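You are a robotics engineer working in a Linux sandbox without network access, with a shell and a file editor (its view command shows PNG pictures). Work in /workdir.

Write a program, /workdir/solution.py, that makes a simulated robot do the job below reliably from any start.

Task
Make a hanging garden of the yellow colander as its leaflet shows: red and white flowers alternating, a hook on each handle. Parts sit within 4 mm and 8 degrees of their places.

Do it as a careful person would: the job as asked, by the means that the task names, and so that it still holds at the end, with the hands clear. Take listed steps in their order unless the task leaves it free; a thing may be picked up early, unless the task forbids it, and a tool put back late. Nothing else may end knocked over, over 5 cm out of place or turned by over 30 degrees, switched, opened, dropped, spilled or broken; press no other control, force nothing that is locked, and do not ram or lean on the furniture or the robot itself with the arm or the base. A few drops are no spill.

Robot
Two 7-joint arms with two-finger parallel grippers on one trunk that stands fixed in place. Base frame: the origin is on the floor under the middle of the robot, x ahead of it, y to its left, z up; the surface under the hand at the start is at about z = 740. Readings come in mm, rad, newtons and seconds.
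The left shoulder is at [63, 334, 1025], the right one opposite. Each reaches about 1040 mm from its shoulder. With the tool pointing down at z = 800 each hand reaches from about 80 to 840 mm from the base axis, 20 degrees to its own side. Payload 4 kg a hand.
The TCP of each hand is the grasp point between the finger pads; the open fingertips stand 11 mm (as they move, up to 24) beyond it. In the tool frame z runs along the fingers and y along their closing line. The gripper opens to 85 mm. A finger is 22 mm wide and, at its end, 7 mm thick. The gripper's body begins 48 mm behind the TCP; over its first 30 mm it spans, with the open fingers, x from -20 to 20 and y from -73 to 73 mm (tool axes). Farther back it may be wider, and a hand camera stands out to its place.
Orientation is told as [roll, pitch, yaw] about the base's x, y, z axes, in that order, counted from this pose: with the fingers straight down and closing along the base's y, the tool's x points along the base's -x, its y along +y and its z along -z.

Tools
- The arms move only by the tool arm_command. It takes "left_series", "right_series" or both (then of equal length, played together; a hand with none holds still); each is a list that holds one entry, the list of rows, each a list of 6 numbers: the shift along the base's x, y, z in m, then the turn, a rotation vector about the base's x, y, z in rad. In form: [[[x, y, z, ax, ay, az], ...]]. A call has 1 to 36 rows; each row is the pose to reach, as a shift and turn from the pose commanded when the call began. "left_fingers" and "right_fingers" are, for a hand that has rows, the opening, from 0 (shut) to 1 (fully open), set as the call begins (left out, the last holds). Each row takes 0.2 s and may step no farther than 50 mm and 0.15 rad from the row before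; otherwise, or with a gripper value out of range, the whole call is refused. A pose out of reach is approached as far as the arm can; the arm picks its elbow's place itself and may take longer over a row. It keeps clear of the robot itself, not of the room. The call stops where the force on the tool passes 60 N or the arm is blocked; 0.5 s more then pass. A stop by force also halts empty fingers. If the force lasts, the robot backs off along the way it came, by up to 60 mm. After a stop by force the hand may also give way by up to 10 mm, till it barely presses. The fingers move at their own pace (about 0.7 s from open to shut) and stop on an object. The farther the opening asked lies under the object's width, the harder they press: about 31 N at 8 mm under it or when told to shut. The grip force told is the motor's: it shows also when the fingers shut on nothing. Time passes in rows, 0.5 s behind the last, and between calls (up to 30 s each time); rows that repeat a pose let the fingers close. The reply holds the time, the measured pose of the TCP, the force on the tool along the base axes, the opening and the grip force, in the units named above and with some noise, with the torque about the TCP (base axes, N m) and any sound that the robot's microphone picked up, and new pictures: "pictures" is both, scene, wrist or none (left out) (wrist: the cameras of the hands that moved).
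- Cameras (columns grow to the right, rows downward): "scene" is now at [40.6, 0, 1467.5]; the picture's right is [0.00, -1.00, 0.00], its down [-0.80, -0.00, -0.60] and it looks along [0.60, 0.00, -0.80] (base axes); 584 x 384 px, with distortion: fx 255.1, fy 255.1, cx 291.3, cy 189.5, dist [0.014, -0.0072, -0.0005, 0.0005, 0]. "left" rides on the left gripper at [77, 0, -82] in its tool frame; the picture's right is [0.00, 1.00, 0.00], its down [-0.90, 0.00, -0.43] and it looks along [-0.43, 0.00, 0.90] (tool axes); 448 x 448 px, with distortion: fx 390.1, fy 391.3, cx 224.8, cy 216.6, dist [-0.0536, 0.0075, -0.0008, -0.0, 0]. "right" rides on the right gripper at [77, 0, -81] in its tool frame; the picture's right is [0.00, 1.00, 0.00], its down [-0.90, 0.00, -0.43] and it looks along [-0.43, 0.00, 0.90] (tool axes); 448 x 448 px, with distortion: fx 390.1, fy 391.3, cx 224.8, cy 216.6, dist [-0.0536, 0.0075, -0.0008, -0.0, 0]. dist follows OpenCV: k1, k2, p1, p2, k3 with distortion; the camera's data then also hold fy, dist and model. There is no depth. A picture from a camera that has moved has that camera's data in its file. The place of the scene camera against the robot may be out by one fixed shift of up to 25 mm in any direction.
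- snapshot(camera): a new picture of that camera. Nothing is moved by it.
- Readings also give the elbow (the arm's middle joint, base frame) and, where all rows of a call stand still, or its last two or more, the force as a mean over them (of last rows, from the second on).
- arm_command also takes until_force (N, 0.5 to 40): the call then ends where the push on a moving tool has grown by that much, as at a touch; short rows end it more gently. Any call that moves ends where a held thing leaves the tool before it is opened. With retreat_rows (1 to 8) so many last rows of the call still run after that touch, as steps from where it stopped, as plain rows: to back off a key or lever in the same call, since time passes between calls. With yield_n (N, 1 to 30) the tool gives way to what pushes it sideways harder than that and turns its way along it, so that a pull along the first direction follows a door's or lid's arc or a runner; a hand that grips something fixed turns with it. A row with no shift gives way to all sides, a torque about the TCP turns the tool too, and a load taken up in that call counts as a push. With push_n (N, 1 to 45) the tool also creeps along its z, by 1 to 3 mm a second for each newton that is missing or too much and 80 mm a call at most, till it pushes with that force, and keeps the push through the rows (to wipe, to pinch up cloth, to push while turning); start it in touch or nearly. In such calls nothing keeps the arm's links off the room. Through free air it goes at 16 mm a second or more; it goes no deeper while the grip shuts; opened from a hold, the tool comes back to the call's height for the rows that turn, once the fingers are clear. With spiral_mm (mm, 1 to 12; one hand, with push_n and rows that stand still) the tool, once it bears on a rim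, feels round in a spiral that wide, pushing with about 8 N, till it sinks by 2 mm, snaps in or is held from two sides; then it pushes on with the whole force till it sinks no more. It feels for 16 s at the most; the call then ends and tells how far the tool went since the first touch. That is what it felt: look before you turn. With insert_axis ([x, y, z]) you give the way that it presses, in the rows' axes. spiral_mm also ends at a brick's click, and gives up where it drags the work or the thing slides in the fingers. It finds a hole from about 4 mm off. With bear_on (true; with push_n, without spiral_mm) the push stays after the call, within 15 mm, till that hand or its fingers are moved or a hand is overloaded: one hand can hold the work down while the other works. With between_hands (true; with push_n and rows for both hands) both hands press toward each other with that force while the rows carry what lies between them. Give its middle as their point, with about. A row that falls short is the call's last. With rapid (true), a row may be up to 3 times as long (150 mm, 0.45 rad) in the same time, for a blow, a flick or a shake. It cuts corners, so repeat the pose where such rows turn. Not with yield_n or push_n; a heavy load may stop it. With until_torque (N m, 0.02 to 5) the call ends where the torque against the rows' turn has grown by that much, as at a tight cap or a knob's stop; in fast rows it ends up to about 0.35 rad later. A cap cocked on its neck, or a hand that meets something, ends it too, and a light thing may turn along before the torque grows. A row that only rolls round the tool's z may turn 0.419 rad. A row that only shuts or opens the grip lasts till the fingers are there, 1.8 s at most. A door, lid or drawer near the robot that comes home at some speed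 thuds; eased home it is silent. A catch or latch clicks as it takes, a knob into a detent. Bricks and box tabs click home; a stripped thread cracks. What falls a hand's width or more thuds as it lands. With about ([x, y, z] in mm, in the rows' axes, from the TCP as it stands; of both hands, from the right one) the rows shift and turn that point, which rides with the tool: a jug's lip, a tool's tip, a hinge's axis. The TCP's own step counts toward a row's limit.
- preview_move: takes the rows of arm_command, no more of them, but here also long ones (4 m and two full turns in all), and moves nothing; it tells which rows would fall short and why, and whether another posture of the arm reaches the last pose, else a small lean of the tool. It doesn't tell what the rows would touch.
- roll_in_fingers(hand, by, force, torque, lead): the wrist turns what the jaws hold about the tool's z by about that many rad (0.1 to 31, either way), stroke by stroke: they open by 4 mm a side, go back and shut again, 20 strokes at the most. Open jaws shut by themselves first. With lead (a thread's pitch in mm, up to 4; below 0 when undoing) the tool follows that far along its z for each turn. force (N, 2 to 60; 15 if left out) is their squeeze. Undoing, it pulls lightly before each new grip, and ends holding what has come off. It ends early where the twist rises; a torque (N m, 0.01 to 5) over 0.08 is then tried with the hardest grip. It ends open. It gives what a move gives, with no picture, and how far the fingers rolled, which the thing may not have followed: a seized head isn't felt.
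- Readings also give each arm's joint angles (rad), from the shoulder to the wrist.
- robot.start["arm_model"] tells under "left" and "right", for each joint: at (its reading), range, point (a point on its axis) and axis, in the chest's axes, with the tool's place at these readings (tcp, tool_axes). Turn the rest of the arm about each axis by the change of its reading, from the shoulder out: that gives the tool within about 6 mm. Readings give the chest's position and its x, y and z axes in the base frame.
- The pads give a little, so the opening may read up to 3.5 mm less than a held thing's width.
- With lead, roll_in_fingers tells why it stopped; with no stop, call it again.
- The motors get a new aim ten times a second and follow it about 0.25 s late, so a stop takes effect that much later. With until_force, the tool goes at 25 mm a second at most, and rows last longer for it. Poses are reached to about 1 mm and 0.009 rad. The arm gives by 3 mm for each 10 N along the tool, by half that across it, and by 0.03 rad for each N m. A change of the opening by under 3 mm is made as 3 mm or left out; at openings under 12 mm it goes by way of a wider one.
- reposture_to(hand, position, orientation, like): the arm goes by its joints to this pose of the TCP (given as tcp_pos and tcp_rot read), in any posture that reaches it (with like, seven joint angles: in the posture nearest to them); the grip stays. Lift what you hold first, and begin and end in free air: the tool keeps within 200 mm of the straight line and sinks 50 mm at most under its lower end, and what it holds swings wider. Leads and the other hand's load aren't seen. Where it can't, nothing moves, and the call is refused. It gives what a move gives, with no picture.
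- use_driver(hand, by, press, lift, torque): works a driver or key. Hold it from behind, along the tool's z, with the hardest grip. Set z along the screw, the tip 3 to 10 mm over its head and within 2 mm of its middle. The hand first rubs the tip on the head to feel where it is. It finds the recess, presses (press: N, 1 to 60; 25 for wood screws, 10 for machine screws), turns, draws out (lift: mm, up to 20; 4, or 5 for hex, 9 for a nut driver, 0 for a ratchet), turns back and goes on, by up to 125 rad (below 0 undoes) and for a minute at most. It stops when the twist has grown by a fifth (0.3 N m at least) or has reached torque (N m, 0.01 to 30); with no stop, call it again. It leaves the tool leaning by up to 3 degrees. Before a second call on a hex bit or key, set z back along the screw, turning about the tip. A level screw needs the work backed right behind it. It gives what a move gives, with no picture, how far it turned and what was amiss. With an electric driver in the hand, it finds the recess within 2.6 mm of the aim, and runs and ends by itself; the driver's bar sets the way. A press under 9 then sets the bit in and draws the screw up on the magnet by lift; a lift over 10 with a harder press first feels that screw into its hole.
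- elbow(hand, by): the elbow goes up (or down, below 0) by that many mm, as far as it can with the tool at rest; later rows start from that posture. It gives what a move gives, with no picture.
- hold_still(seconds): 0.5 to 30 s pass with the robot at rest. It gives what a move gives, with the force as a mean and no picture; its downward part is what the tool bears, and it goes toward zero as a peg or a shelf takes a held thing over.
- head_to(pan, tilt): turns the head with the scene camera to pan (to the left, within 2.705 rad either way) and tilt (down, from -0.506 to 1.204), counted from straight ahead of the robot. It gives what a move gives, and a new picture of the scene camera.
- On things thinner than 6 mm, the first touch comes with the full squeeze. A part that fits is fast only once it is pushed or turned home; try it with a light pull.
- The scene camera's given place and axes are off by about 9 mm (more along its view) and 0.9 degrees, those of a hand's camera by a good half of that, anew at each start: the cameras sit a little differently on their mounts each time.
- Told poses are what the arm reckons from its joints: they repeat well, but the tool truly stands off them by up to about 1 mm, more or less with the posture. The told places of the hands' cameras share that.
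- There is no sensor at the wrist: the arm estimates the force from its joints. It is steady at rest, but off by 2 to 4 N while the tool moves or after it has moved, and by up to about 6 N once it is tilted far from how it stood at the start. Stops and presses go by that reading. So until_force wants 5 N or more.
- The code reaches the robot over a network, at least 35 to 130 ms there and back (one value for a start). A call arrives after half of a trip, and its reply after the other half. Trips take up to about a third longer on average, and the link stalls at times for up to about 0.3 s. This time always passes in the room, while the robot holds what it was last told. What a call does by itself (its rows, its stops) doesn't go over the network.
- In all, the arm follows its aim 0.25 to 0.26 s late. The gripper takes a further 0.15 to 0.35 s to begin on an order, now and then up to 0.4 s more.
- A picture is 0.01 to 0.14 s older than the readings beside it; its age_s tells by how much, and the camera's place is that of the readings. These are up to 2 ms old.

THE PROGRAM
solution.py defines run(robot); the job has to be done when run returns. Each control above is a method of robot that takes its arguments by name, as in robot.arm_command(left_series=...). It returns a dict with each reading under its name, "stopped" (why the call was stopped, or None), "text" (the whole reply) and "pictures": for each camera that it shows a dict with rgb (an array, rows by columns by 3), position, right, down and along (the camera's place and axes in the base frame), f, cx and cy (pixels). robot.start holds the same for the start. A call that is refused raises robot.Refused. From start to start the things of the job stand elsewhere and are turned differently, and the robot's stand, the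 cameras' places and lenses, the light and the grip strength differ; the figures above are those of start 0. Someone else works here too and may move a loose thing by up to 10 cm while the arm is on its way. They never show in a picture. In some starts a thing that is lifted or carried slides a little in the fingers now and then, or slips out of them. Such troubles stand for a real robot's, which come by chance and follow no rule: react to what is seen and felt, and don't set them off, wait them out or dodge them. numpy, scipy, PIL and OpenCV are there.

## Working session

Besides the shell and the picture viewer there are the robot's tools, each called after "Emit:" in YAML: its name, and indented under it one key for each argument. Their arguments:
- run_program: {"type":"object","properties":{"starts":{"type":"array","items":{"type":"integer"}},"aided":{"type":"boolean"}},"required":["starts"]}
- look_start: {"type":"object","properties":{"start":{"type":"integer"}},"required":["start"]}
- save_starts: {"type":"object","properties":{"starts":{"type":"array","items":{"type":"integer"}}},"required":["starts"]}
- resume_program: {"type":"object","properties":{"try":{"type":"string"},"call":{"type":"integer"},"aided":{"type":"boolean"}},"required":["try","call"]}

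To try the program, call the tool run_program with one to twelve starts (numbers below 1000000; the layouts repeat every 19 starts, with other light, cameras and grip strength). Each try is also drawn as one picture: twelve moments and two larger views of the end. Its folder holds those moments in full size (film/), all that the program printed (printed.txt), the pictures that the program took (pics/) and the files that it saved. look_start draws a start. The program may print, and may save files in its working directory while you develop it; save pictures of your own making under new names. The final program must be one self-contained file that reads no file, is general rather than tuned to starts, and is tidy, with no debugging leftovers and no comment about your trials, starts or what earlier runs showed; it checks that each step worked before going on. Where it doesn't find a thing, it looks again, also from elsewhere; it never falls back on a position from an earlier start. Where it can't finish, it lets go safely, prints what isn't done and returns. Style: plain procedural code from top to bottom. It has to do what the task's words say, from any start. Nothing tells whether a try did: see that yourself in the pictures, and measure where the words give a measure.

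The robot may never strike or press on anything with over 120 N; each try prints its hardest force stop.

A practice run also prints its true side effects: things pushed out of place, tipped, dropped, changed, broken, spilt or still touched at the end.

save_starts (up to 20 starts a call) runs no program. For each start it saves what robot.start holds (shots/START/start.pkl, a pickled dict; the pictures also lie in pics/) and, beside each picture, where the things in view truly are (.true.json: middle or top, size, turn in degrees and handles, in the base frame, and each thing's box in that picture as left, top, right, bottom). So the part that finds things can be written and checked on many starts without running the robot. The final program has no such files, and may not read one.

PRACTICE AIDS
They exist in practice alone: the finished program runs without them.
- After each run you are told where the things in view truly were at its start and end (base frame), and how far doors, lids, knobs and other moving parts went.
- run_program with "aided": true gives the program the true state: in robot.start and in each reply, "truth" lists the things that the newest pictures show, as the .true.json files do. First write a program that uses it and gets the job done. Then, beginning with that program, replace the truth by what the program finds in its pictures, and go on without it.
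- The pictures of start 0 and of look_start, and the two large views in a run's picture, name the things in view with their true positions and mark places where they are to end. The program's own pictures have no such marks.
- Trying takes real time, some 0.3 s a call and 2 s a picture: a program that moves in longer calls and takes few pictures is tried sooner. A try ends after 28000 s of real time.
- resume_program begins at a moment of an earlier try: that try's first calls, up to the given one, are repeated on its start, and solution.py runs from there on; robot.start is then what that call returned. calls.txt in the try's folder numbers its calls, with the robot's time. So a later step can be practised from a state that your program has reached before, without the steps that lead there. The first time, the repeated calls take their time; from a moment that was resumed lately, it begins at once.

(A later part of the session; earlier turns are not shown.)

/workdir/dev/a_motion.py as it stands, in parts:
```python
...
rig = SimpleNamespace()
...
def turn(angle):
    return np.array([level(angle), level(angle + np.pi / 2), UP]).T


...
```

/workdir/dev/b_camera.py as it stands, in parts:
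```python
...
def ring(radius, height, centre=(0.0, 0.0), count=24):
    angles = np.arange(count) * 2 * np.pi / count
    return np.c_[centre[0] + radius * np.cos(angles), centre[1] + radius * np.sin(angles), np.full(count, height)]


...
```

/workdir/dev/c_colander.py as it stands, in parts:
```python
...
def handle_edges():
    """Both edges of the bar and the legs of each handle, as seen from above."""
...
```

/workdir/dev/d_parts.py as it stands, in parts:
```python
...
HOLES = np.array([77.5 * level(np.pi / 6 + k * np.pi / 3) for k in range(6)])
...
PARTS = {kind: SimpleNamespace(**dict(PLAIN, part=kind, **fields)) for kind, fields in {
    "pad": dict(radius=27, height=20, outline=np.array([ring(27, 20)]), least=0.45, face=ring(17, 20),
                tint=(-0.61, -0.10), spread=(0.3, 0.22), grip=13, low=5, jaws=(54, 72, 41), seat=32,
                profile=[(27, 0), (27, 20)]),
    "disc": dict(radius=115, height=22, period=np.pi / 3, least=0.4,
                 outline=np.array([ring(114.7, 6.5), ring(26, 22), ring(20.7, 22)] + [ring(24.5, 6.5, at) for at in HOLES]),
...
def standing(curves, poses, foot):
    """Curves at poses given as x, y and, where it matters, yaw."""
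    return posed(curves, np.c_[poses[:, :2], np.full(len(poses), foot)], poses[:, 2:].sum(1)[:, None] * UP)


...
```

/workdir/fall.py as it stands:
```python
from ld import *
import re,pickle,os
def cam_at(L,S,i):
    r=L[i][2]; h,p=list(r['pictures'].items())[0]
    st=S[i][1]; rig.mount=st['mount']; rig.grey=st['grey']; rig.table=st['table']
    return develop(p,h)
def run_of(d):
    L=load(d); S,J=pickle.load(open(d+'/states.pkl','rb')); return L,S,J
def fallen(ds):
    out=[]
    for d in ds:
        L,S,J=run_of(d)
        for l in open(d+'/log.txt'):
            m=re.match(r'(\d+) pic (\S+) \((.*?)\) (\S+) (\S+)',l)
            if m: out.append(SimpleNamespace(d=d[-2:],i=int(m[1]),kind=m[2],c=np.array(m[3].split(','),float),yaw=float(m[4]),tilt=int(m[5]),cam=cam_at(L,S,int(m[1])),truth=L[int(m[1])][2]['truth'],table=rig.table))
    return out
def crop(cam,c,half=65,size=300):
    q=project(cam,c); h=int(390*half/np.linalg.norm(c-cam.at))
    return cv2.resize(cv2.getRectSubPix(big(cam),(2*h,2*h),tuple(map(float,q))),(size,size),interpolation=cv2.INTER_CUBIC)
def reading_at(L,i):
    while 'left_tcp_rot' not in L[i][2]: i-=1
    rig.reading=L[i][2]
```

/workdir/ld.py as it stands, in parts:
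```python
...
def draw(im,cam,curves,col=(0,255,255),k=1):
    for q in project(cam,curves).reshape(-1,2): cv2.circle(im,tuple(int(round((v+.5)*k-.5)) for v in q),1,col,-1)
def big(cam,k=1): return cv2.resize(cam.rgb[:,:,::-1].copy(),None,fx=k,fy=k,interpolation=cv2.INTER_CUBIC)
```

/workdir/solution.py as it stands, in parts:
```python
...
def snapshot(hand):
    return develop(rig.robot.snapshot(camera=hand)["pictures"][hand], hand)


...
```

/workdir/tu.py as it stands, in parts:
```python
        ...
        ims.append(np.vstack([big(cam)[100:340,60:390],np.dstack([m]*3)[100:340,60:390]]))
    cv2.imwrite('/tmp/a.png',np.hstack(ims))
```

```bash
cd /workdir && cat dev/rec.py && cat ld.py && python - <<'E'
from fall import *
L,S,J=run_of('runs/077_start175')
for i in range(538,604):
    n,a,r=L[i][:3]
    a2={k:(v if 'series' not in k else len(v[0])) for k,v in a.items() if k!='like'}
    print(i,n,{k:(np.round(v,2).tolist() if isinstance(v,(list,float)) else v) for k,v in a2.items()}, np.round(r.get('left_elbow',[0])),np.round(r.get('right_elbow',[0])))
E
```

```text
# ---- development recorder
import pickle as _pk, traceback as _tb, copy as _cp
_LOG=[]
def _fmt(v):
    if isinstance(v,(float,np.floating)): return '%.2f'%v
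    if isinstance(v,np.ndarray): return '['+' '.join('%.1f'%x for x in v.ravel())+']'
    if isinstance(v,(list,tuple)): return '('+', '.join(_fmt(x) for x in v)+')'
    if isinstance(v,SimpleNamespace): return _fmt([(k,x) for k,x in vars(v).items()])
    return str(v)
def log(*a): _LOG.append('%d '%(len(REC.log)-1)+' '.join(_fmt(x) for x in a))
_NAMES={'pad':'drain pad','disc':'cork','cup':'watering cup','pot':'little clay pot','stopper':'stopper','red':'red fl','white':'white fl','hook':'steel hook','colander':'colander'}
def true(kind,foot,fresh=False):
    T=[r['truth'] for n,k,r in REC.log if r.get('truth')]
    if not T: return ''
    T=[t for t in T[-1] if _NAMES[kind] in t['name']]
    if not T: return 'T none'
    t=min(T,key=lambda t:np.linalg.norm(np.array(t['centre'])-foot-[0,0,t['size'][2]/2]))
    if fresh: return 'C%s tilt %d'%(_fmt(np.array(t['centre'])-foot-PARTS[kind].height/2*UP),t['tilt'])
    return 'T%s yaw %.0f tilt %d'%(_fmt(np.array([*t['centre'][:2],t['foot_top_z'][0]])-foot),t['yaw'],t['tilt'])
class _Rec:
    def __init__(s,robot):
        s._r=robot; s.start=robot.start; s.Refused=robot.Refused; s.log=[('start',{},robot.start)]; s.states={}
    def __getattr__(s,n):
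        f=getattr(s._r,n)
        def g(**k):
            r=f(**k); s.log.append((n,k,r))
            if r.get('stopped') and not k.get('until_force'): log('STOP',n,r['stopped'])
            if n=='snapshot': s.states[len(s.log)-1]=_cp.deepcopy(({a:b for a,b in vars(job).items() if a not in('leaflet','clutter')},{a:b for a,b in vars(rig).items() if a not in ('robot','reading')}))
            return r
        return g
_run=run
def run(robot):
    global REC
    REC=_Rec(robot)
    try: _run(REC)
    except Exception: print(_tb.format_exc()[-700:])
    finally:
        _pk.dump(REC.log,open('log.pkl','wb')); open('log.txt','w').write('\n'.join(_LOG)+'\n')
        _pk.dump((REC.states,vars(job)),open('states.pkl','wb'))
import sys,glob
from lg import *
np.set_printoptions(precision=2,suppress=True,linewidth=200)
for f in sorted(glob.glob('/workdir/dev/[a-n]_*.py')): exec(compile(open(f).read(),f,'exec'))
rig.table=740.; rig.wall=-520.
log=lambda *a:print(*a) if VERB else None
VERB=[]
true=lambda *a:""
rig.mount={};rig.grey={}
def grey_of(P):
    im=np.vstack([p['rgb'][:290:4,::4].reshape(-1,3) for p in P]).astype(float)+8
    uv=np.log(im[:,[0,2]]/im[:,[1]]); return np.median(uv[(np.abs(uv).max(1)<0.35)&(im.max(1)<230)],0)
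_D=None
def cams_of(s,h):
    global _D
    if _D is None: _D=pickle.load(open('/workdir/cache.pkl','rb'))
    if h not in _D[s]: return []
    d=_D[s][h]; rig.mount[h]=d['mount']; rig.grey[h]=grey_of(d['P'][:6])
    return [develop(p,h) for p in d['P']]
STARTS=[95,96,97,98,99,100,101,102,103,104,105,106,107,108,109,110,130,112,113,134]
def draw(im,cam,curves,col=(0,255,255),k=1):
    for q in project(cam,curves).reshape(-1,2): cv2.circle(im,tuple(int(round((v+.5)*k-.5)) for v in q),1,col,-1)
def big(cam,k=1): return cv2.resize(cam.rgb[:,:,::-1].copy(),None,fx=k,fy=k,interpolation=cv2.INTER_CUBIC)
538 arm_command {'until_force': 8, 'left_series': 4} [ 441.  421. 1178.] [  -5. -320. 1440.]
539 arm_command {'left_series': 5, 'left_fingers': 0.09} [ 441.  421. 1178.] [  -5. -320. 1440.]
540 arm_command {'left_series': 1} [ 441.  421. 1178.] [  -5. -320. 1440.]
541 arm_command {'left_series': 4} [ 432.  418. 1201.] [  -5. -320. 1440.]
542 arm_command {'left_series': 5} [ 415.  415. 1235.] [  -5. -320. 1440.]
543 reposture_to {'hand': 'left', 'position': [675.79, 322.79, 1005.5], 'orientation': [0.0, 0.45, 2.71]} [ 260.  360. 1394.] [  -5. -320. 1440.]
544 reposture_to {'hand': 'left', 'position': [499.98, 143.28, 1005.6], 'orientation': [0.0, 0.45, 2.09]} [ 162.  318. 1433.] [  -5. -320. 1440.]
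545 snapshot {'camera': 'left'} [0] [0]
546 arm_command {'left_series': 4} [ 188.  317. 1425.] [  -5. -320. 1440.]
547 arm_command {'left_series': 2} [ 190.  317. 1425.] [  -5. -320. 1440.]
548 snapshot {'camera': 'left'} [0] [0]
549 arm_command {'left_series': 1} [ 190.  317. 1425.] [  -5. -320. 1440.]
550 arm_command {'until_force': 8, 'left_series': 4} [ 202.  318. 1421.] [  -5. -320. 1440.]
551 arm_command {'left_series': 5, 'left_fingers': 0.33} [ 202.  318. 1421.] [  -5. -320. 1440.]
552 arm_command {'left_series': 1} [ 202.  318. 1421.] [  -5. -320. 1440.]
553 arm_command {'left_series': 5} [ 156.  320. 1434.] [  -5. -320. 1440.]
554 snapshot {'camera': 'left'} [0] [0]
555 arm_command {'left_series': 5, 'left_fingers': 1.0} [ 158.  320. 1434.] [  -5. -320. 1440.]
556 arm_command {'left_series': 1} [ 158.  320. 1434.] [  -5. -320. 1440.]
557 arm_command {'left_series': 1} [ 146.  321. 1437.] [  -5. -320. 1440.]
558 reposture_to {'hand': 'left', 'position': [399.5, 361.35, 1070.15], 'orientation': [0.0, 0.22, 2.62]} [  40.  335. 1445.] [  -5. -320. 1440.]
559 reposture_to {'hand': 'left', 'position': [300.0, 580.0, 1100.0], 'orientation': [0.0, 0.0, -3.14]} [  81.  358. 1444.] [  -5. -320. 1440.]
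560 reposture_to {'hand': 'right', 'position': [470.04, -274.8, 1054.5], 'orientation': [0.0, 0.65, 3.1]} [  81.  358. 1444.] [  14. -346. 1443.]
561 reposture_to {'hand': 'right', 'position': [640.28, -158.79, 1009.3], 'orientation': [0.0, 1.3, 3.06]} [  81.  358. 1444.] [ 243. -205. 1382.]
562 arm_command {'right_series': 7} [  81.  358. 1444.] [ 367. -122. 1224.]
563 snapshot {'camera': 'right'} [0] [0]
564 arm_command {'right_series': 4} [  81.  358. 1444.] [ 298. -168. 1331.]
565 reposture_to {'hand': 'right', 'position': [640.1, -159.7, 939.3], 'orientation': [0.0, 0.85, 3.06]} [  81.  358. 1444.] [ 240. -233. 1392.]
566 reposture_to {'hand': 'right', 'position': [640.1, -159.7, 939.3], 'orientation': [0.0, 0.4, 3.06]} [  81.  358. 1444.] [ 269. -255. 1382.]
567 reposture_to {'hand': 'right', 'position': [741.28, -215.65, 939.3], 'orientation': [0.0, -0.03, 1.49]} [  81.  358. 1444.] [ 431. -276. 1216.]
568 arm_command {'right_series': 4} [  81.  358. 1444.] [ 443. -275. 1190.]
569 arm_command {'right_series': 2} [  81.  358. 1444.] [ 442. -274. 1191.]
570 arm_command {'right_series': 2} [  81.  358. 1444.] [ 441. -275. 1194.]
571 snapshot {'camera': 'right'} [0] [0]
572 arm_command {'right_series': 5, 'right_fingers': 0.26} [  81.  358. 1444.] [ 441. -275. 1194.]
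573 arm_command {'right_series': 1} [  81.  358. 1444.] [ 441. -275. 1194.]
574 arm_command {'until_force': 8, 'right_series': 2} [  81.  358. 1444.] [ 443. -276. 1191.]
575 arm_command {'right_series': 2} [  81.  358. 1444.] [ 443. -275. 1191.]
576 arm_command {'right_series': 2} [  81.  358. 1444.] [ 445. -274. 1185.]
577 arm_command {'until_force': 8, 'right_series': 6} [  81.  358. 1444.] [ 446. -275. 1184.]
578 arm_command {'right_series': 5, 'right_fingers': 0.0} [  81.  358. 1444.] [ 446. -275. 1184.]
579 arm_command {'right_series': 1} [  81.  358. 1444.] [ 446. -275. 1184.]
580 arm_command {'right_series': 6} [  81.  358. 1444.] [ 441. -275. 1195.]
581 arm_command {'right_series': 4} [  81.  358. 1444.] [ 422. -279. 1233.]
582 reposture_to {'hand': 'right', 'position': [609.05, -151.32, 1076.93], 'orientation': [0.0, 0.13, 2.31]} [  81.  358. 1444.] [ 292. -241. 1365.]
583 reposture_to {'hand': 'right', 'position': [488.6, -83.83, 1178.96], 'orientation': [0.0, 0.3, -3.14]} [  81.  358. 1444.] [ 151. -274. 1432.]
584 arm_command {'right_series': 2} [  81.  358. 1444.] [ 149. -275. 1432.]
585 arm_command {'left_series': 5, 'left_fingers': 1.0} [  81.  358. 1444.] [ 149. -275. 1432.]
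586 arm_command {'left_series': 1} [  81.  358. 1444.] [ 149. -275. 1432.]
587 reposture_to {'hand': 'left', 'position': [390.3, 328.13, 1089.65], 'orientation': [0.0, 0.2, 2.36]} [  41.  332. 1445.] [ 149. -275. 1432.]
588 reposture_to {'hand': 'left', 'position': [480.0, 76.97, 1079.89], 'orientation': [0.0, 0.4, 1.57]} [ 189.  297. 1424.] [ 149. -275. 1432.]
589 reposture_to {'hand': 'left', 'position': [480.0, 76.97, 1079.89], 'orientation': [0.0, 0.92, 1.57]} [ 206.  337. 1419.] [ 149. -275. 1432.]
590 reposture_to {'hand': 'left', 'position': [480.0, 76.97, 1079.89], 'orientation': [0.0, 1.45, 1.57]} [ 296.  366. 1371.] [ 149. -275. 1432.]
591 arm_command {'left_series': 6} [ 306.  329. 1366.] [ 149. -275. 1432.]
592 snapshot {'camera': 'left'} [0] [0]
593 arm_command {'right_series': 7} [ 306.  329. 1366.] [ 149. -275. 1432.]
594 snapshot {'camera': 'left'} [0] [0]
595 arm_command {'left_series': 7} [ 296.  366. 1371.] [ 149. -275. 1432.]
596 reposture_to {'hand': 'left', 'position': [480.0, 77.0, 1078.9], 'orientation': [0.0, 0.92, 1.57]} [ 205.  334. 1420.] [ 149. -275. 1432.]
597 reposture_to {'hand': 'left', 'position': [480.0, 77.0, 1078.9], 'orientation': [0.0, 0.4, 1.57]} [ 187.  295. 1424.] [ 149. -274. 1432.]
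598 reposture_to {'hand': 'left', 'position': [390.0, 328.5, 1089.45], 'orientation': [0.0, 0.2, 2.36]} [  41.  334. 1445.] [ 149. -275. 1432.]
599 reposture_to {'hand': 'left', 'position': [300.0, 580.0, 1100.0], 'orientation': [0.0, 0.0, -3.14]} [  81.  356. 1444.] [ 149. -274. 1432.]
600 reposture_to {'hand': 'right', 'position': [619.41, 133.23, 1034.3], 'orientation': [0.0, 0.3, -3.11]} [  81.  356. 1444.] [ 315.  -88. 1256.]
601 arm_command {'right_series': 4} [  81.  356. 1444.] [ 319.  -86. 1250.]
602 snapshot {'camera': 'right'} [0] [0]
603 arm_command {'right_series': 2} [  81.  356. 1444.] [ 321.  -82. 1242.]
```

```bash
cd /workdir && python - <<'E'
from fall import *
import base64,zlib
L,S,J=run_of('runs/077_start175')
calls=[(i,L[i][0],L[i][1]) for i in range(541,604)]
b=base64.b64encode(zlib.compress(pickle.dumps(calls))).decode()
open('solution.py','w').write('''
import pickle,base64,zlib
def run(robot):
    last=None
    for i,n,a in pickle.loads(zlib.decompress(base64.b64decode("%s"))):
        if n=="snapshot": continue
        r=getattr(robot,n)(**a)
        T=robot.snapshot(camera="scene").get("truth") or []
        s=[(t["name"][:6],[round(v) for v in t["centre"]],round(t["yaw"],1),round(t["tilt"],1)) for t in T if "cork" in t["name"] or "colander" in t["name"]]
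        if s!=last: print(i,n[:4],s)
        last=s
'''%b)
print(L[602][2].keys()); print([ (t['name'],t['centre'],t['yaw']) for t in (L[602][2].get('truth') or []) if 'cork' in t['name'] or 'colander' in t['name']])
E
```

```text
dict_keys(['stopped', 'text', 'taken', 'pictures'])
[]
```

Emit:
resume_program:
  try: "077_start175"
  call: 540
  aided: true

```text
start 175: the program ran to its end; ended at 973 s after 110 calls; force stops 0; side effects: cp hook1 is still touched; picture: runs/078_start175/film.png
truly, at the start (base frame, mm): yellow colander middle [503.0, 137.0, 805.0], turned -179.0 degrees; blue cup stopper middle [867.0, 507.0, 756.0], turned 99.0 degrees; cork pot disc middle [482.0, 464.0, 751.0], turned 138.0 degrees; clay watering cup middle [895.0, 424.0, 780.0], turned 180.0 degrees; round drain pad middle [737.0, 363.0, 750.0], turned -17.0 degrees; white flower plug middle [725.0, -354.0, 788.0], turned -50.0 degrees; red flower plug middle [557.0, -187.0, 788.0], turned -177.0 degrees; little clay pot middle [433.0, -306.0, 767.0], turned -142.0 degrees; white flower plug middle [537.0, -299.0, 788.0], turned -84.0 degrees; little clay pot middle [526.0, -416.0, 767.0], turned -167.0 degrees; red flower plug middle [676.0, -83.0, 788.0], turned -119.0 degrees; little clay pot middle [644.0, -219.0, 767.0], turned -94.0 degrees; large steel hook middle [758.0, -135.0, 770.0], turned -95.0 degrees; little clay pot middle [716.0, 44.0, 767.0], turned 17.0 degrees; red flower plug middle [872.0, -149.0, 788.0], turned 175.0 degrees; little clay pot middle [620.0, -320.0, 767.0], turned 151.0 degrees
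truly, at the end (base frame, mm): yellow colander middle [503.0, 137.0, 805.0], turned -179.0 degrees; blue cup stopper middle [504.0, 136.0, 911.0], turned 28.0 degrees; cork pot disc middle [503.0, 137.0, 875.0], turned 61.0 degrees; clay watering cup middle [503.0, 137.0, 864.0], turned -170.0 degrees; round drain pad middle [503.0, 137.0, 782.0], turned -67.0 degrees; white flower plug middle [503.0, 214.0, 882.0], turned -18.0 degrees; red flower plug middle [435.0, 172.0, 882.0], turned 154.0 degrees; little clay pot middle [505.0, 58.0, 857.0], turned -65.0 degrees; white flower plug middle [570.0, 99.0, 882.0], turned 16.0 degrees; little clay pot middle [437.0, 96.0, 857.0], turned -126.0 degrees; red flower plug middle [570.0, 176.0, 882.0], turned -108.0 degrees; little clay pot middle [570.0, 98.0, 857.0], turned -146.0 degrees; large steel hook middle [758.0, -135.0, 770.0], turned -95.0 degrees; little clay pot middle [569.0, 176.0, 857.0], turned 47.0 degrees; red flower plug middle [506.0, 59.0, 882.0], turned -115.0 degrees; little clay pot middle [435.0, 173.0, 857.0], turned 130.0 degrees
541 arm_ [('yellow', [503, 137, 805], -179.0, 0), ('cork p', [503, 137, 875], 61.0, 0)]
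```

```bash
cd /workdir && cp final_075.py solution.py; cat runs/077_start175/printed.txt; awk '$1>=500' runs/077_start175/log.txt | cut -c1-200 | head -90
```

```text
Stopped: no hook was found within reach
Not in place: 1 hook
504   seen ([-0.6 0.2 0.0], 0.72)
506   close [-0.4 -0.1 0.0] 0.64 
510   grip 44.00 1.00 [0.1 -0.2 1.0]
515   held 5846 5864 
515   garden [0.7 0.6] 0.32 0.34
519   held 5908 5864 
519   garden [0.0 0.5] 0.56 0.22
521   down [-0.4 0.0 -1.5] stopped in row 9 (right hand): the held thing left the tool; the commanded pose is now the measured one (1.10, 0.00, 2.20)
525   garden [0.2 0.0] -0.99 0.27
525   seated [0.6 -1.0 0.0] 0.00 0.73 0.16 
525 stopper None [867.0 505.5] left [10.0 300.0] 0.45 0.45 25.92 49.06 825.40
534   seen ([0.0 0.0 0.0], 0.73)
536   close [-0.2 0.0 0.0] 0.70 
540   grip 16.00 15.10 [-0.1 -0.6 -0.0]
545   held 59 False 
545   garden [-1.0 -0.1] 0.87 0.24
548   held 96 False 
548   garden [-1.4 -0.3] -1.67 0.20
550   down [-0.3 -0.4 -0.3] None (-0.70, -1.30, 4.00)
554   garden [-1.2 -0.4] -1.76 0.29
554   seated [-0.3 -1.5 0.0] -0.00 0.68 0.51 
563   block right 1.30 [0.8 3.1 0.0] 0.61
563   slot [-1.1 -2.4 29.9] -0.05 (0.38, 0.26, 0.38, 0.26) 
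563   slot [-0.3 -0.1 30.0] -0.03 (0.51, 0.35, 0.51, 0.35) 
563 hook 0 right -0.00 [-15.5 0.0 21.0] 891.80
571   close [-2.0 -1.6 0.0] 0.62
577   lift [0.0 -0.3 0.1] None
579   hook grip 4.00
580   showing [488.6 -83.8 1104.0] (0.00, 0.30) ([480.0 -12.4 1069.0], -1.57, 1.45)
594   shown [2.3 -0.0 1.7] [-0.0 3.4 0.0] (0.67, 0.42) 
595   hanging right 0 17.51 0.36
602   handle [-0.1 0.0 0.0] 0.47 
606   handle [-1.1 -1.1 0.0] 0.25 
608   in None (1.10, 1.50, -1.50)
609   in None (1.20, 0.50, -0.60)
610   in None (0.40, 0.10, 0.60)
616   handle [-0.6 -0.7 0.0] 0.45 
616   hung [0.0 0.0 0.0] 0.57 
621   block right 1.30 [-0.6 -1.5 0.0] 0.61
621   slot [1.2 -2.4 29.9] 0.02 (0.40, 0.27, 0.40, 0.27) 
621   slot [-21.0 -3.5 19.8] -0.84 (0.06, 0.11, -0.01, -0.01) 
621 hook 1 right 0.10 [15.5 0.0 21.0] 1002.30
629   close [-0.5 0.0 0.0] 0.59
634   lift [-0.9 -0.6 -0.2] None
636   hook grip 4.00
637   showing [459.0 -84.5 1094.8] (0.00, 0.30) ([480.0 -13.1 1069.0], -1.57, 1.45)
651   shown [-2.1 0.0 2.0] [0.0 -3.3 -0.0] (0.65, 0.44) 
652   hanging right 0 24.04 0.00
659   handle [0.7 3.1 0.0] 0.49 
663   handle [0.8 -0.5 0.0] 0.58 
666   in None (-0.20, 0.10, 0.60)
667   in None (0.60, 1.10, -0.20)
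668   in None (1.20, -0.80, 1.10)
674   handle [-0.1 -0.2 0.0] 0.62 
674   hung [0.0 -0.2 0.0] 0.58 
677   garden [0.3 -1.3] -4.84 0.34
679   garden [-0.8 -0.5] -1.49 0.38
679   seated [-1.7 0.0 0.0] 0.00 0.67 0.24 
679   seated [-0.5 0.7 0.0] 0.00 0.79 0.12 
679   seated [-2.5 0.3 0.0] -0.00 0.73 0.36 
679   seated [-1.4 1.0 0.0] -0.00 0.75 0.25 
679   seated [-5.1 1.9 0.0] 0.00 0.68 0.78 
679   seated [-1.2 0.5 0.0] 0.00 0.76 0.19 
679   seated [-1.4 -0.0 0.0] 0.00 0.51 0.45 
684   handle [-2.1 0.3 0.0] 0.34 
684   hung [-0.0 1.4 0.0] 0.02 
686   handle [-3.6 3.1 0.0] 0.31 
686   hung [-0.0 2.3 0.0] 0.03 
688   handle [-3.3 6.1 0.0] 0.37 
688   hung [-0.0 -4.4 0.0] 0.56 
690   handle [2.9 -5.9 0.0] 0.27 
690   hung [0.0 4.4 0.0] 0.02 
692   handle [2.6 -6.2 0.0] 0.26 
692   hung [-0.0 4.4 0.0] 0.01 
694   handle [3.0 -6.3 0.0] 0.26 
694   hung [0.0 4.0 0.0] 0.02 
701   block right 1.30 [0.9 -0.1 0.0] 0.61
701   slot [-21.4 -3.6 19.3] -0.86 (0.08, 0.10, -0.01, -0.01) 
701   slot [-22.0 -2.8 18.8] -0.89 (0.07, 0.10, -0.01, -0.01) 
705   block right 0.90 [-0.9 0.2 0.0] 0.67
705   slot [-10.4 2.2 27.6] -0.40 (0.08, 0.07, 0.06, 0.06) 
705   slot [-9.5 -2.6 27.9] -0.37 (0.06, 0.09, 0.06, 0.06) 
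709   flat hook [502.9 144.2 739.3] 0.09 
714   flat hook [500.6 140.2 739.3] 0.10 
716   flat hook [753.6 -137.6 741.3] 0.18 
721   flat hook [500.7 141.8 739.3] 0.17 
723   flat hook [494.9 -58.6 741.3] 0.20 
725   flat hook [756.1 -122.4 741.3] 0.22 
730   flat hook [502.3 146.7 739.3] 0.10 
735   flat hook [744.4 -129.7 741.3] 0.25 
```

```bash
cd /workdir && cat > solution.py <<'E'
def run(robot):
    T = robot.snapshot(camera="scene").get("truth") or []
    print([(t["name"][:6], t["centre"], t["yaw"], t["tilt"]) for t in T if "cork" in t["name"] or "colander" in t["name"]])
E
```

```text
(no output)
```

Emit:
resume_program:
  try: "077_start175"
  call: 603
  aided: true

```text
start 175: the program ran to its end; ended at 972 s after 1 calls; force stops 0; side effects: cp hook1 is still touched; picture: runs/079_start175/film.png
truly, at the start (base frame, mm): yellow colander middle [503.0, 137.0, 805.0], turned -179.0 degrees; blue cup stopper middle [867.0, 507.0, 756.0], turned 99.0 degrees; cork pot disc middle [482.0, 464.0, 751.0], turned 138.0 degrees; clay watering cup middle [895.0, 424.0, 780.0], turned 180.0 degrees; round drain pad middle [737.0, 363.0, 750.0], turned -17.0 degrees; white flower plug middle [725.0, -354.0, 788.0], turned -50.0 degrees; red flower plug middle [557.0, -187.0, 788.0], turned -177.0 degrees; little clay pot middle [433.0, -306.0, 767.0], turned -142.0 degrees; white flower plug middle [537.0, -299.0, 788.0], turned -84.0 degrees; little clay pot middle [526.0, -416.0, 767.0], turned -167.0 degrees; red flower plug middle [676.0, -83.0, 788.0], turned -119.0 degrees; little clay pot middle [644.0, -219.0, 767.0], turned -94.0 degrees; large steel hook middle [758.0, -135.0, 770.0], turned -95.0 degrees; little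 clay pot middle [716.0, 44.0, 767.0], turned 17.0 degrees; red flower plug middle [872.0, -149.0, 788.0], turned 175.0 degrees; little clay pot middle [620.0, -320.0, 767.0], turned 151.0 degrees
truly, at the end (base frame, mm): yellow colander middle [503.0, 137.0, 805.0], turned -179.0 degrees; blue cup stopper middle [503.0, 136.0, 911.0], turned 29.0 degrees; cork pot disc middle [503.0, 137.0, 875.0], turned 61.0 degrees; clay watering cup middle [503.0, 137.0, 864.0], turned -170.0 degrees; white flower plug middle [503.0, 214.0, 882.0], turned -18.0 degrees; red flower plug middle [435.0, 172.0, 882.0], turned 154.0 degrees; little clay pot middle [505.0, 58.0, 857.0], turned -65.0 degrees; white flower plug middle [570.0, 99.0, 882.0], turned 16.0 degrees; little clay pot middle [437.0, 96.0, 857.0], turned -126.0 degrees; red flower plug middle [570.0, 176.0, 882.0], turned -108.0 degrees; little clay pot middle [570.0, 98.0, 857.0], turned -146.0 degrees; little clay pot middle [569.0, 176.0, 857.0], turned 47.0 degrees; red flower plug middle [506.0, 59.0, 882.0], turned -115.0 degrees; little clay pot middle [435.0, 173.0, 857.0], turned 130.0 degrees; little clay pot middle [502.0, 214.0, 857.0], turned -138.0 degrees; white flower plug middle [438.0, 95.0, 882.0], turned 107.0 degrees
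[('yellow', [503.0, 137.0, 805.0], -179.0, 0), ('cork p', [503.0, 137.0, 875.0], 61.0, 0)]
```

Emit:
resume_program:
  try: "077_start175"
  call: 677
  aided: true

```text
start 175: the program ran to its end; ended at 1107 s after 1 calls; force stops 0; side effects: none; picture: runs/080_start175/film.png
truly, at the start (base frame, mm): yellow colander middle [503.0, 137.0, 805.0], turned -179.0 degrees; blue cup stopper middle [867.0, 507.0, 756.0], turned 99.0 degrees; cork pot disc middle [482.0, 464.0, 751.0], turned 138.0 degrees; clay watering cup middle [895.0, 424.0, 780.0], turned 180.0 degrees; round drain pad middle [737.0, 363.0, 750.0], turned -17.0 degrees; white flower plug middle [725.0, -354.0, 788.0], turned -50.0 degrees; red flower plug middle [557.0, -187.0, 788.0], turned -177.0 degrees; little clay pot middle [433.0, -306.0, 767.0], turned -142.0 degrees; white flower plug middle [537.0, -299.0, 788.0], turned -84.0 degrees; little clay pot middle [526.0, -416.0, 767.0], turned -167.0 degrees; red flower plug middle [676.0, -83.0, 788.0], turned -119.0 degrees; little clay pot middle [644.0, -219.0, 767.0], turned -94.0 degrees; large steel hook middle [758.0, -135.0, 770.0], turned -95.0 degrees; little clay pot middle [716.0, 44.0, 767.0], turned 17.0 degrees; red flower plug middle [872.0, -149.0, 788.0], turned 175.0 degrees; little clay pot middle [620.0, -320.0, 767.0], turned 151.0 degrees
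truly, at the end (base frame, mm): yellow colander middle [503.0, 137.0, 805.0], turned -179.0 degrees; blue cup stopper middle [503.0, 136.0, 911.0], turned 29.0 degrees; cork pot disc middle [503.0, 137.0, 875.0], turned 61.0 degrees; clay watering cup middle [503.0, 137.0, 864.0], turned -170.0 degrees; white flower plug middle [503.0, 214.0, 882.0], turned -18.0 degrees; red flower plug middle [435.0, 172.0, 882.0], turned 154.0 degrees; little clay pot middle [505.0, 58.0, 857.0], turned -65.0 degrees; white flower plug middle [570.0, 99.0, 882.0], turned 16.0 degrees; little clay pot middle [437.0, 96.0, 857.0], turned -126.0 degrees; red flower plug middle [570.0, 176.0, 882.0], turned -108.0 degrees; little clay pot middle [570.0, 98.0, 857.0], turned -146.0 degrees; large steel hook middle [366.0, 135.0, 845.0], turned -179.0 degrees; little clay pot middle [569.0, 176.0, 857.0], turned 47.0 degrees; red flower plug middle [506.0, 59.0, 882.0], turned -115.0 degrees; little clay pot middle [435.0, 173.0, 857.0], turned 130.0 degrees; little clay pot middle [502.0, 214.0, 857.0], turned -138.0 degrees
[('yellow', [503.0, 137.0, 805.0], -179.0, 0), ('cork p', [503.0, 137.0, 875.0], 61.0, 0)]
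```

```bash
cd /workdir && python - <<'E'
from fall import *
L,S,J=run_of('runs/077_start175')
ims=[]
for i in (515,554,602,659,677,679):
    cam=cam_at(L,S,i); im=big(cam)
    j=S[i][0]
    c=np.array([503,137,rig.table])
    for k in range(6):
        h=c+ (HOLES[k]@turn(np.radians(61)).T)
        draw(im,cam,ring(26,PARTS['pot'].seat+54,count=40)+h)
    draw(im,cam,standing(handle_edges(),np.array([[503,137,np.radians(-179)]]),rig.table)[0],(255,0,0))
    cv2.putText(im,str(i),(5,20),0,0.7,(0,0,255),2)
    ims.append(im); print(i,j['at'],np.degrees(j['yaw']),np.degrees(j['skew']))
cv2.imwrite('/tmp/a.png',np.vstack([np.hstack(ims[:3]),np.hstack(ims[3:])]))
print(HOLES, PARTS['pot'].seat, PARTS['pot'].height)
E
```

```text
515 [503.71 136.06 739.3 ] 2.0292819416493 -0.24245265850923434
554 [503.83 136.27 739.3 ] 2.0781677161506233 -0.24245265850923434
602 [503.51 136.17 739.3 ] 1.6000389335326386 -0.24245265850923434
659 [502.82 135.45 739.3 ] 1.6000389335326386 -0.24245265850923434
677 [504.18 137.89 739.3 ] 1.6000389335326386 -0.24245265850923434
679 [504.52 136.59 739.3 ] -3.2365986180090847 -0.24245265850923434
[[ 67.12  38.75   0.  ]
 [  0.    77.5    0.  ]
 [-67.12  38.75   0.  ]
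 [-67.12 -38.75   0.  ]
 [ -0.   -77.5    0.  ]
 [ 67.12 -38.75   0.  ]] 90 54
```

View /tmp/a.png

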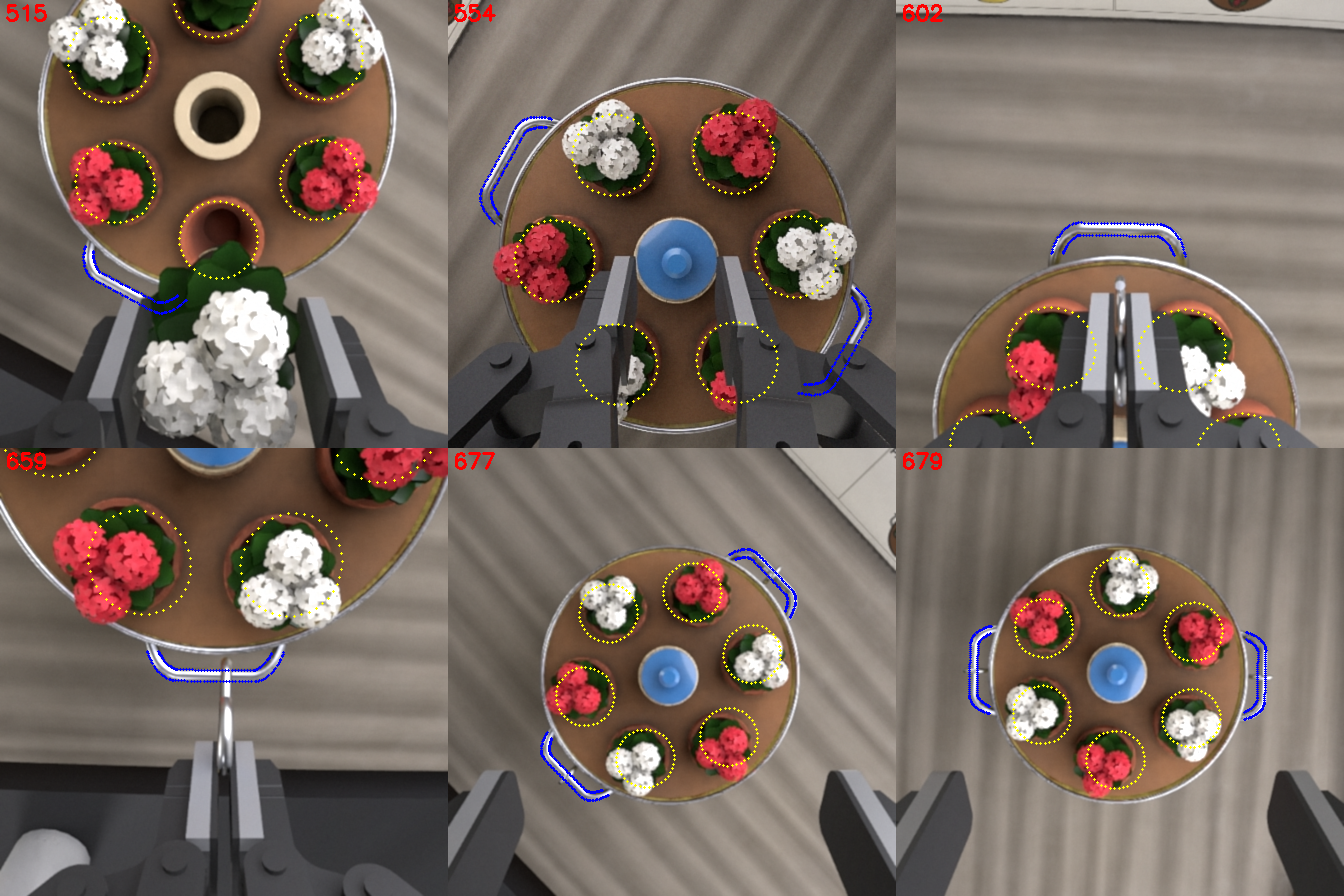

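```bash
cd /workdir && cp final_075.py solution.py; ls runs/077_start175/film | head -20
```

```text
00_0s.png
01_42s.png
02_104s.png
03_151s.png
04_211s.png
05_340s.png
06_466s.png
07_711s.png
08_832s.png
09_971s.png
10_1201s.png
11_1359s.png
```

```bash
cd /workdir && cat dev/b_camera.py
```

```text
# ---------------------------------------------------------------- cameras

def camera_of(picture, mount):
    """A picture with its camera's place, corrected by the measured error of the mount."""
    axes = Rotation.from_matrix(np.array([picture["right"], picture["down"], picture["along"]]).T).as_matrix()
    lens = np.array([[picture["f"], 0, picture["cx"]], [0, picture["fy"], picture["cy"]], [0, 0, 1.0]])
    return SimpleNamespace(at=picture["position"] + axes @ mount[:3], lens=lens, picture=picture,
                           axes=axes @ Rotation.from_rotvec(mount[3:]).as_matrix(),
                           dist=np.array(picture["dist"], float), rgb=picture["rgb"])


def snapshot(hand):
    return develop(rig.robot.snapshot(camera=hand)["pictures"][hand], hand)


def tint_of(colours):
    """How red and how blue colours are, against their green."""
    return np.log(colours[..., [0, 2]] / colours[..., [1]])


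def develop(picture, hand):
    """A hand camera's picture with its brightness, its tint against the table's grey, and its edges."""
    cam = camera_of(picture, rig.mount[hand])
    cam.hand = hand
    smooth = cv2.GaussianBlur(cam.rgb.astype(np.float32), (0, 0), 1.0) + 8
    cam.bright = smooth.mean(2)
    cam.tint = (tint_of(smooth) - rig.grey[hand]).astype(np.float32)
    dx, dy = (cv2.Sobel(np.sqrt(smooth), -1, *order) * 100 for order in ((1, 0), (0, 1)))
    on_edge = cv2.Canny(dx.astype(np.int16), dy.astype(np.int16), 110, 170, L2gradient=True) > 0
    doubled = on_edge * np.minimum(np.hypot(dx, dy).max(2) / 300, 1) * np.exp(1j * np.angle(((dx + 1j * dy) ** 2).sum(2)))
    cam.edges = np.dstack([doubled.real, doubled.imag]).astype(np.float32)
    return cam


def project(cam, points):
    local = (np.asarray(points, float) - cam.at) @ cam.axes
    x, y = np.moveaxis(np.clip(local[..., :2] / np.maximum(local[..., 2:], 1.0), -1.6, 1.6), -1, 0)
    k1, k2, p1, p2, k3 = cam.dist
    r2 = x * x + y * y
    gain = 1 + r2 * (k1 + r2 * (k2 + r2 * k3))
    bent = np.stack([x * gain + 2 * p1 * x * y + p2 * (r2 + 2 * x * x),
                     y * gain + 2 * p2 * x * y + p1 * (r2 + 2 * y * y)], -1)
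    return bent * np.diag(cam.lens)[:2] + cam.lens[:2, 2]


def unproject(cam, pixels, height):
    """Where the rays of pixels reach a height."""
    flat = cv2.undistortPoints(np.asarray(pixels, float).reshape(-1, 1, 2), cam.lens, cam.dist).reshape(-1, 2)
    rays = np.c_[flat, np.ones(len(flat))] @ cam.axes.T
    return cam.at + rays * ((height - cam.at[2]) / np.minimum(rays[:, 2], -0.05))[:, None]


def sample(image, pixels):
    count = pixels.size // 2
    grid = np.resize(pixels.astype(np.float32), (count // 1024 + 1, 1024, 2))
    values = cv2.remap(image.astype(np.float32), grid, None, cv2.INTER_LINEAR, borderMode=cv2.BORDER_CONSTANT)
    return values.reshape(grid.size // 2, -1)[:count].reshape(pixels.shape[:-1] + image.shape[2:])


def blobs(mask, least=1):
    """Masks of the connected parts of a mask, the largest first."""
    count, labels, stats, _ = cv2.connectedComponentsWithStats(mask.astype(np.uint8))
    order = sorted(range(1, count), key=lambda i: -stats[i, 4])
    return [labels == i for i in order if stats[i, 4] >= least]


def middle_of(mask):
    return np.argwhere(mask).mean(0)[::-1]


def ring(radius, height, centre=(0.0, 0.0), count=24):
    angles = np.arange(count) * 2 * np.pi / count
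    return np.c_[centre[0] + radius * np.cos(angles), centre[1] + radius * np.sin(angles), np.full(count, height)]


def lines(corners, count=12):
    return np.array([np.linspace(a, b, count + 2)[1:-1] for a, b in zip(corners, corners[1:])])


def lattice(*ranges):
    return np.stack(np.meshgrid(*ranges, indexing="ij"), -1).reshape(-1, len(ranges))


def posed(curves, places, turns):
    """Copies of some curves at several places, each turned by its rotation vector."""
    turned = curves.reshape(-1, 3) @ Rotation.from_rotvec(turns).as_matrix().transpose(0, 2, 1)
    return (turned + places[:, None]).reshape((-1,) + curves.shape)


def agreement(cam, curves, slack):
    """For each set of curves, the share that runs along edges of the picture, give or take some mm."""
    pixels = project(cam, curves)
    blur = max(0.8, slack * cam.lens[0, 0] / np.linalg.norm(curves.reshape(-1, 3).mean(0) - cam.at))
    field = cv2.GaussianBlur(cam.edges, (0, 0), blur) * blur * 2.3
    field /= np.maximum(1, np.linalg.norm(field, axis=2, keepdims=True))
    dx, dy = np.moveaxis(np.gradient(pixels, axis=-2), -1, 0)
    seen = sample(field, pixels)
    return ((seen[..., 0] * (dy * dy - dx * dx) - seen[..., 1] * 2 * dx * dy) / (dx * dx + dy * dy + 1e-9)).mean((-1, -2))


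def mark_wires(cam, behind=None):
    """Mark what differs from a picture of the background, or else from its own surroundings."""
    behind = cv2.medianBlur(cam.rgb, 23) if behind is None else behind.rgb
    change = np.log((cv2.GaussianBlur(cam.rgb, (0, 0), 0.8) + 30.0) / (cv2.GaussianBlur(behind, (0, 0), 0.8) + 30.0))
    cam.wires = np.clip(np.linalg.norm(change - np.median(change, (0, 1)), axis=2) / 0.19 - 0.3, 0, 1).astype(np.float32)
    return cam


def wire_agreement(cam, curves, slack):
    """For each set of curves, how well they follow a marked wire that is free on both its sides."""
    scale = cam.lens[0, 0] / np.linalg.norm(curves.reshape(-1, 3).mean(0) - cam.at)
    field, pixels = cv2.GaussianBlur(cam.wires, (0, 0), max(slack, 0.7) * scale), project(cam, curves)
    across = np.gradient(pixels, axis=-2)[..., ::-1] * (1, -1)
    across *= (3.4 + slack) * scale / (np.linalg.norm(across, axis=-1, keepdims=True) + 1e-9)
    return (sample(field, pixels) - (sample(field, pixels + across) + sample(field, pixels - across)) / 2).mean((-1, -2))


def fit_edges(cams, curves_at, start, steps, slack, measure=agreement):
    """Search ever finer grids of parameters for the curves that lie best on the pictures' edges."""
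    best, offsets = np.array(start, float), lattice(*[np.arange(-2, 3)] * len(start)) * steps
    while True:
        scores = np.mean([measure(cam, curves_at(best + offsets), max(slack, 0.45)) for cam in cams], 0)
        best = best + offsets[scores.argmax()]
        if slack < 0.15:
            return best, scores.max()
        offsets, slack = offsets * 0.55, slack * 0.55


def fit_pose(cam, curves, place, axes, pivot, freedoms, slack, measure=agreement):
    """Fit a thing's pose by steps along some freedoms, each a shift and a turn about a pivot."""
    def poses_at(steps):
        motion = steps @ np.array(freedoms)
        turns = Rotation.from_rotvec(motion[:, 3:])
        return pivot + turns.apply(place - pivot) + motion[:, :3], (turns * Rotation.from_matrix(axes)).as_rotvec()

    steps, score = fit_edges([cam], lambda p: posed(curves, *poses_at(p)), np.zeros(len(freedoms)), 1, slack, measure)
    places, turns = poses_at(steps[None])
    return places[0], Rotation.from_rotvec(turns[0]).as_matrix(), score


def shift(vector):
    return np.append(vector, np.zeros(3))


def twist(vector):
    return np.append(np.zeros(3), vector)
```

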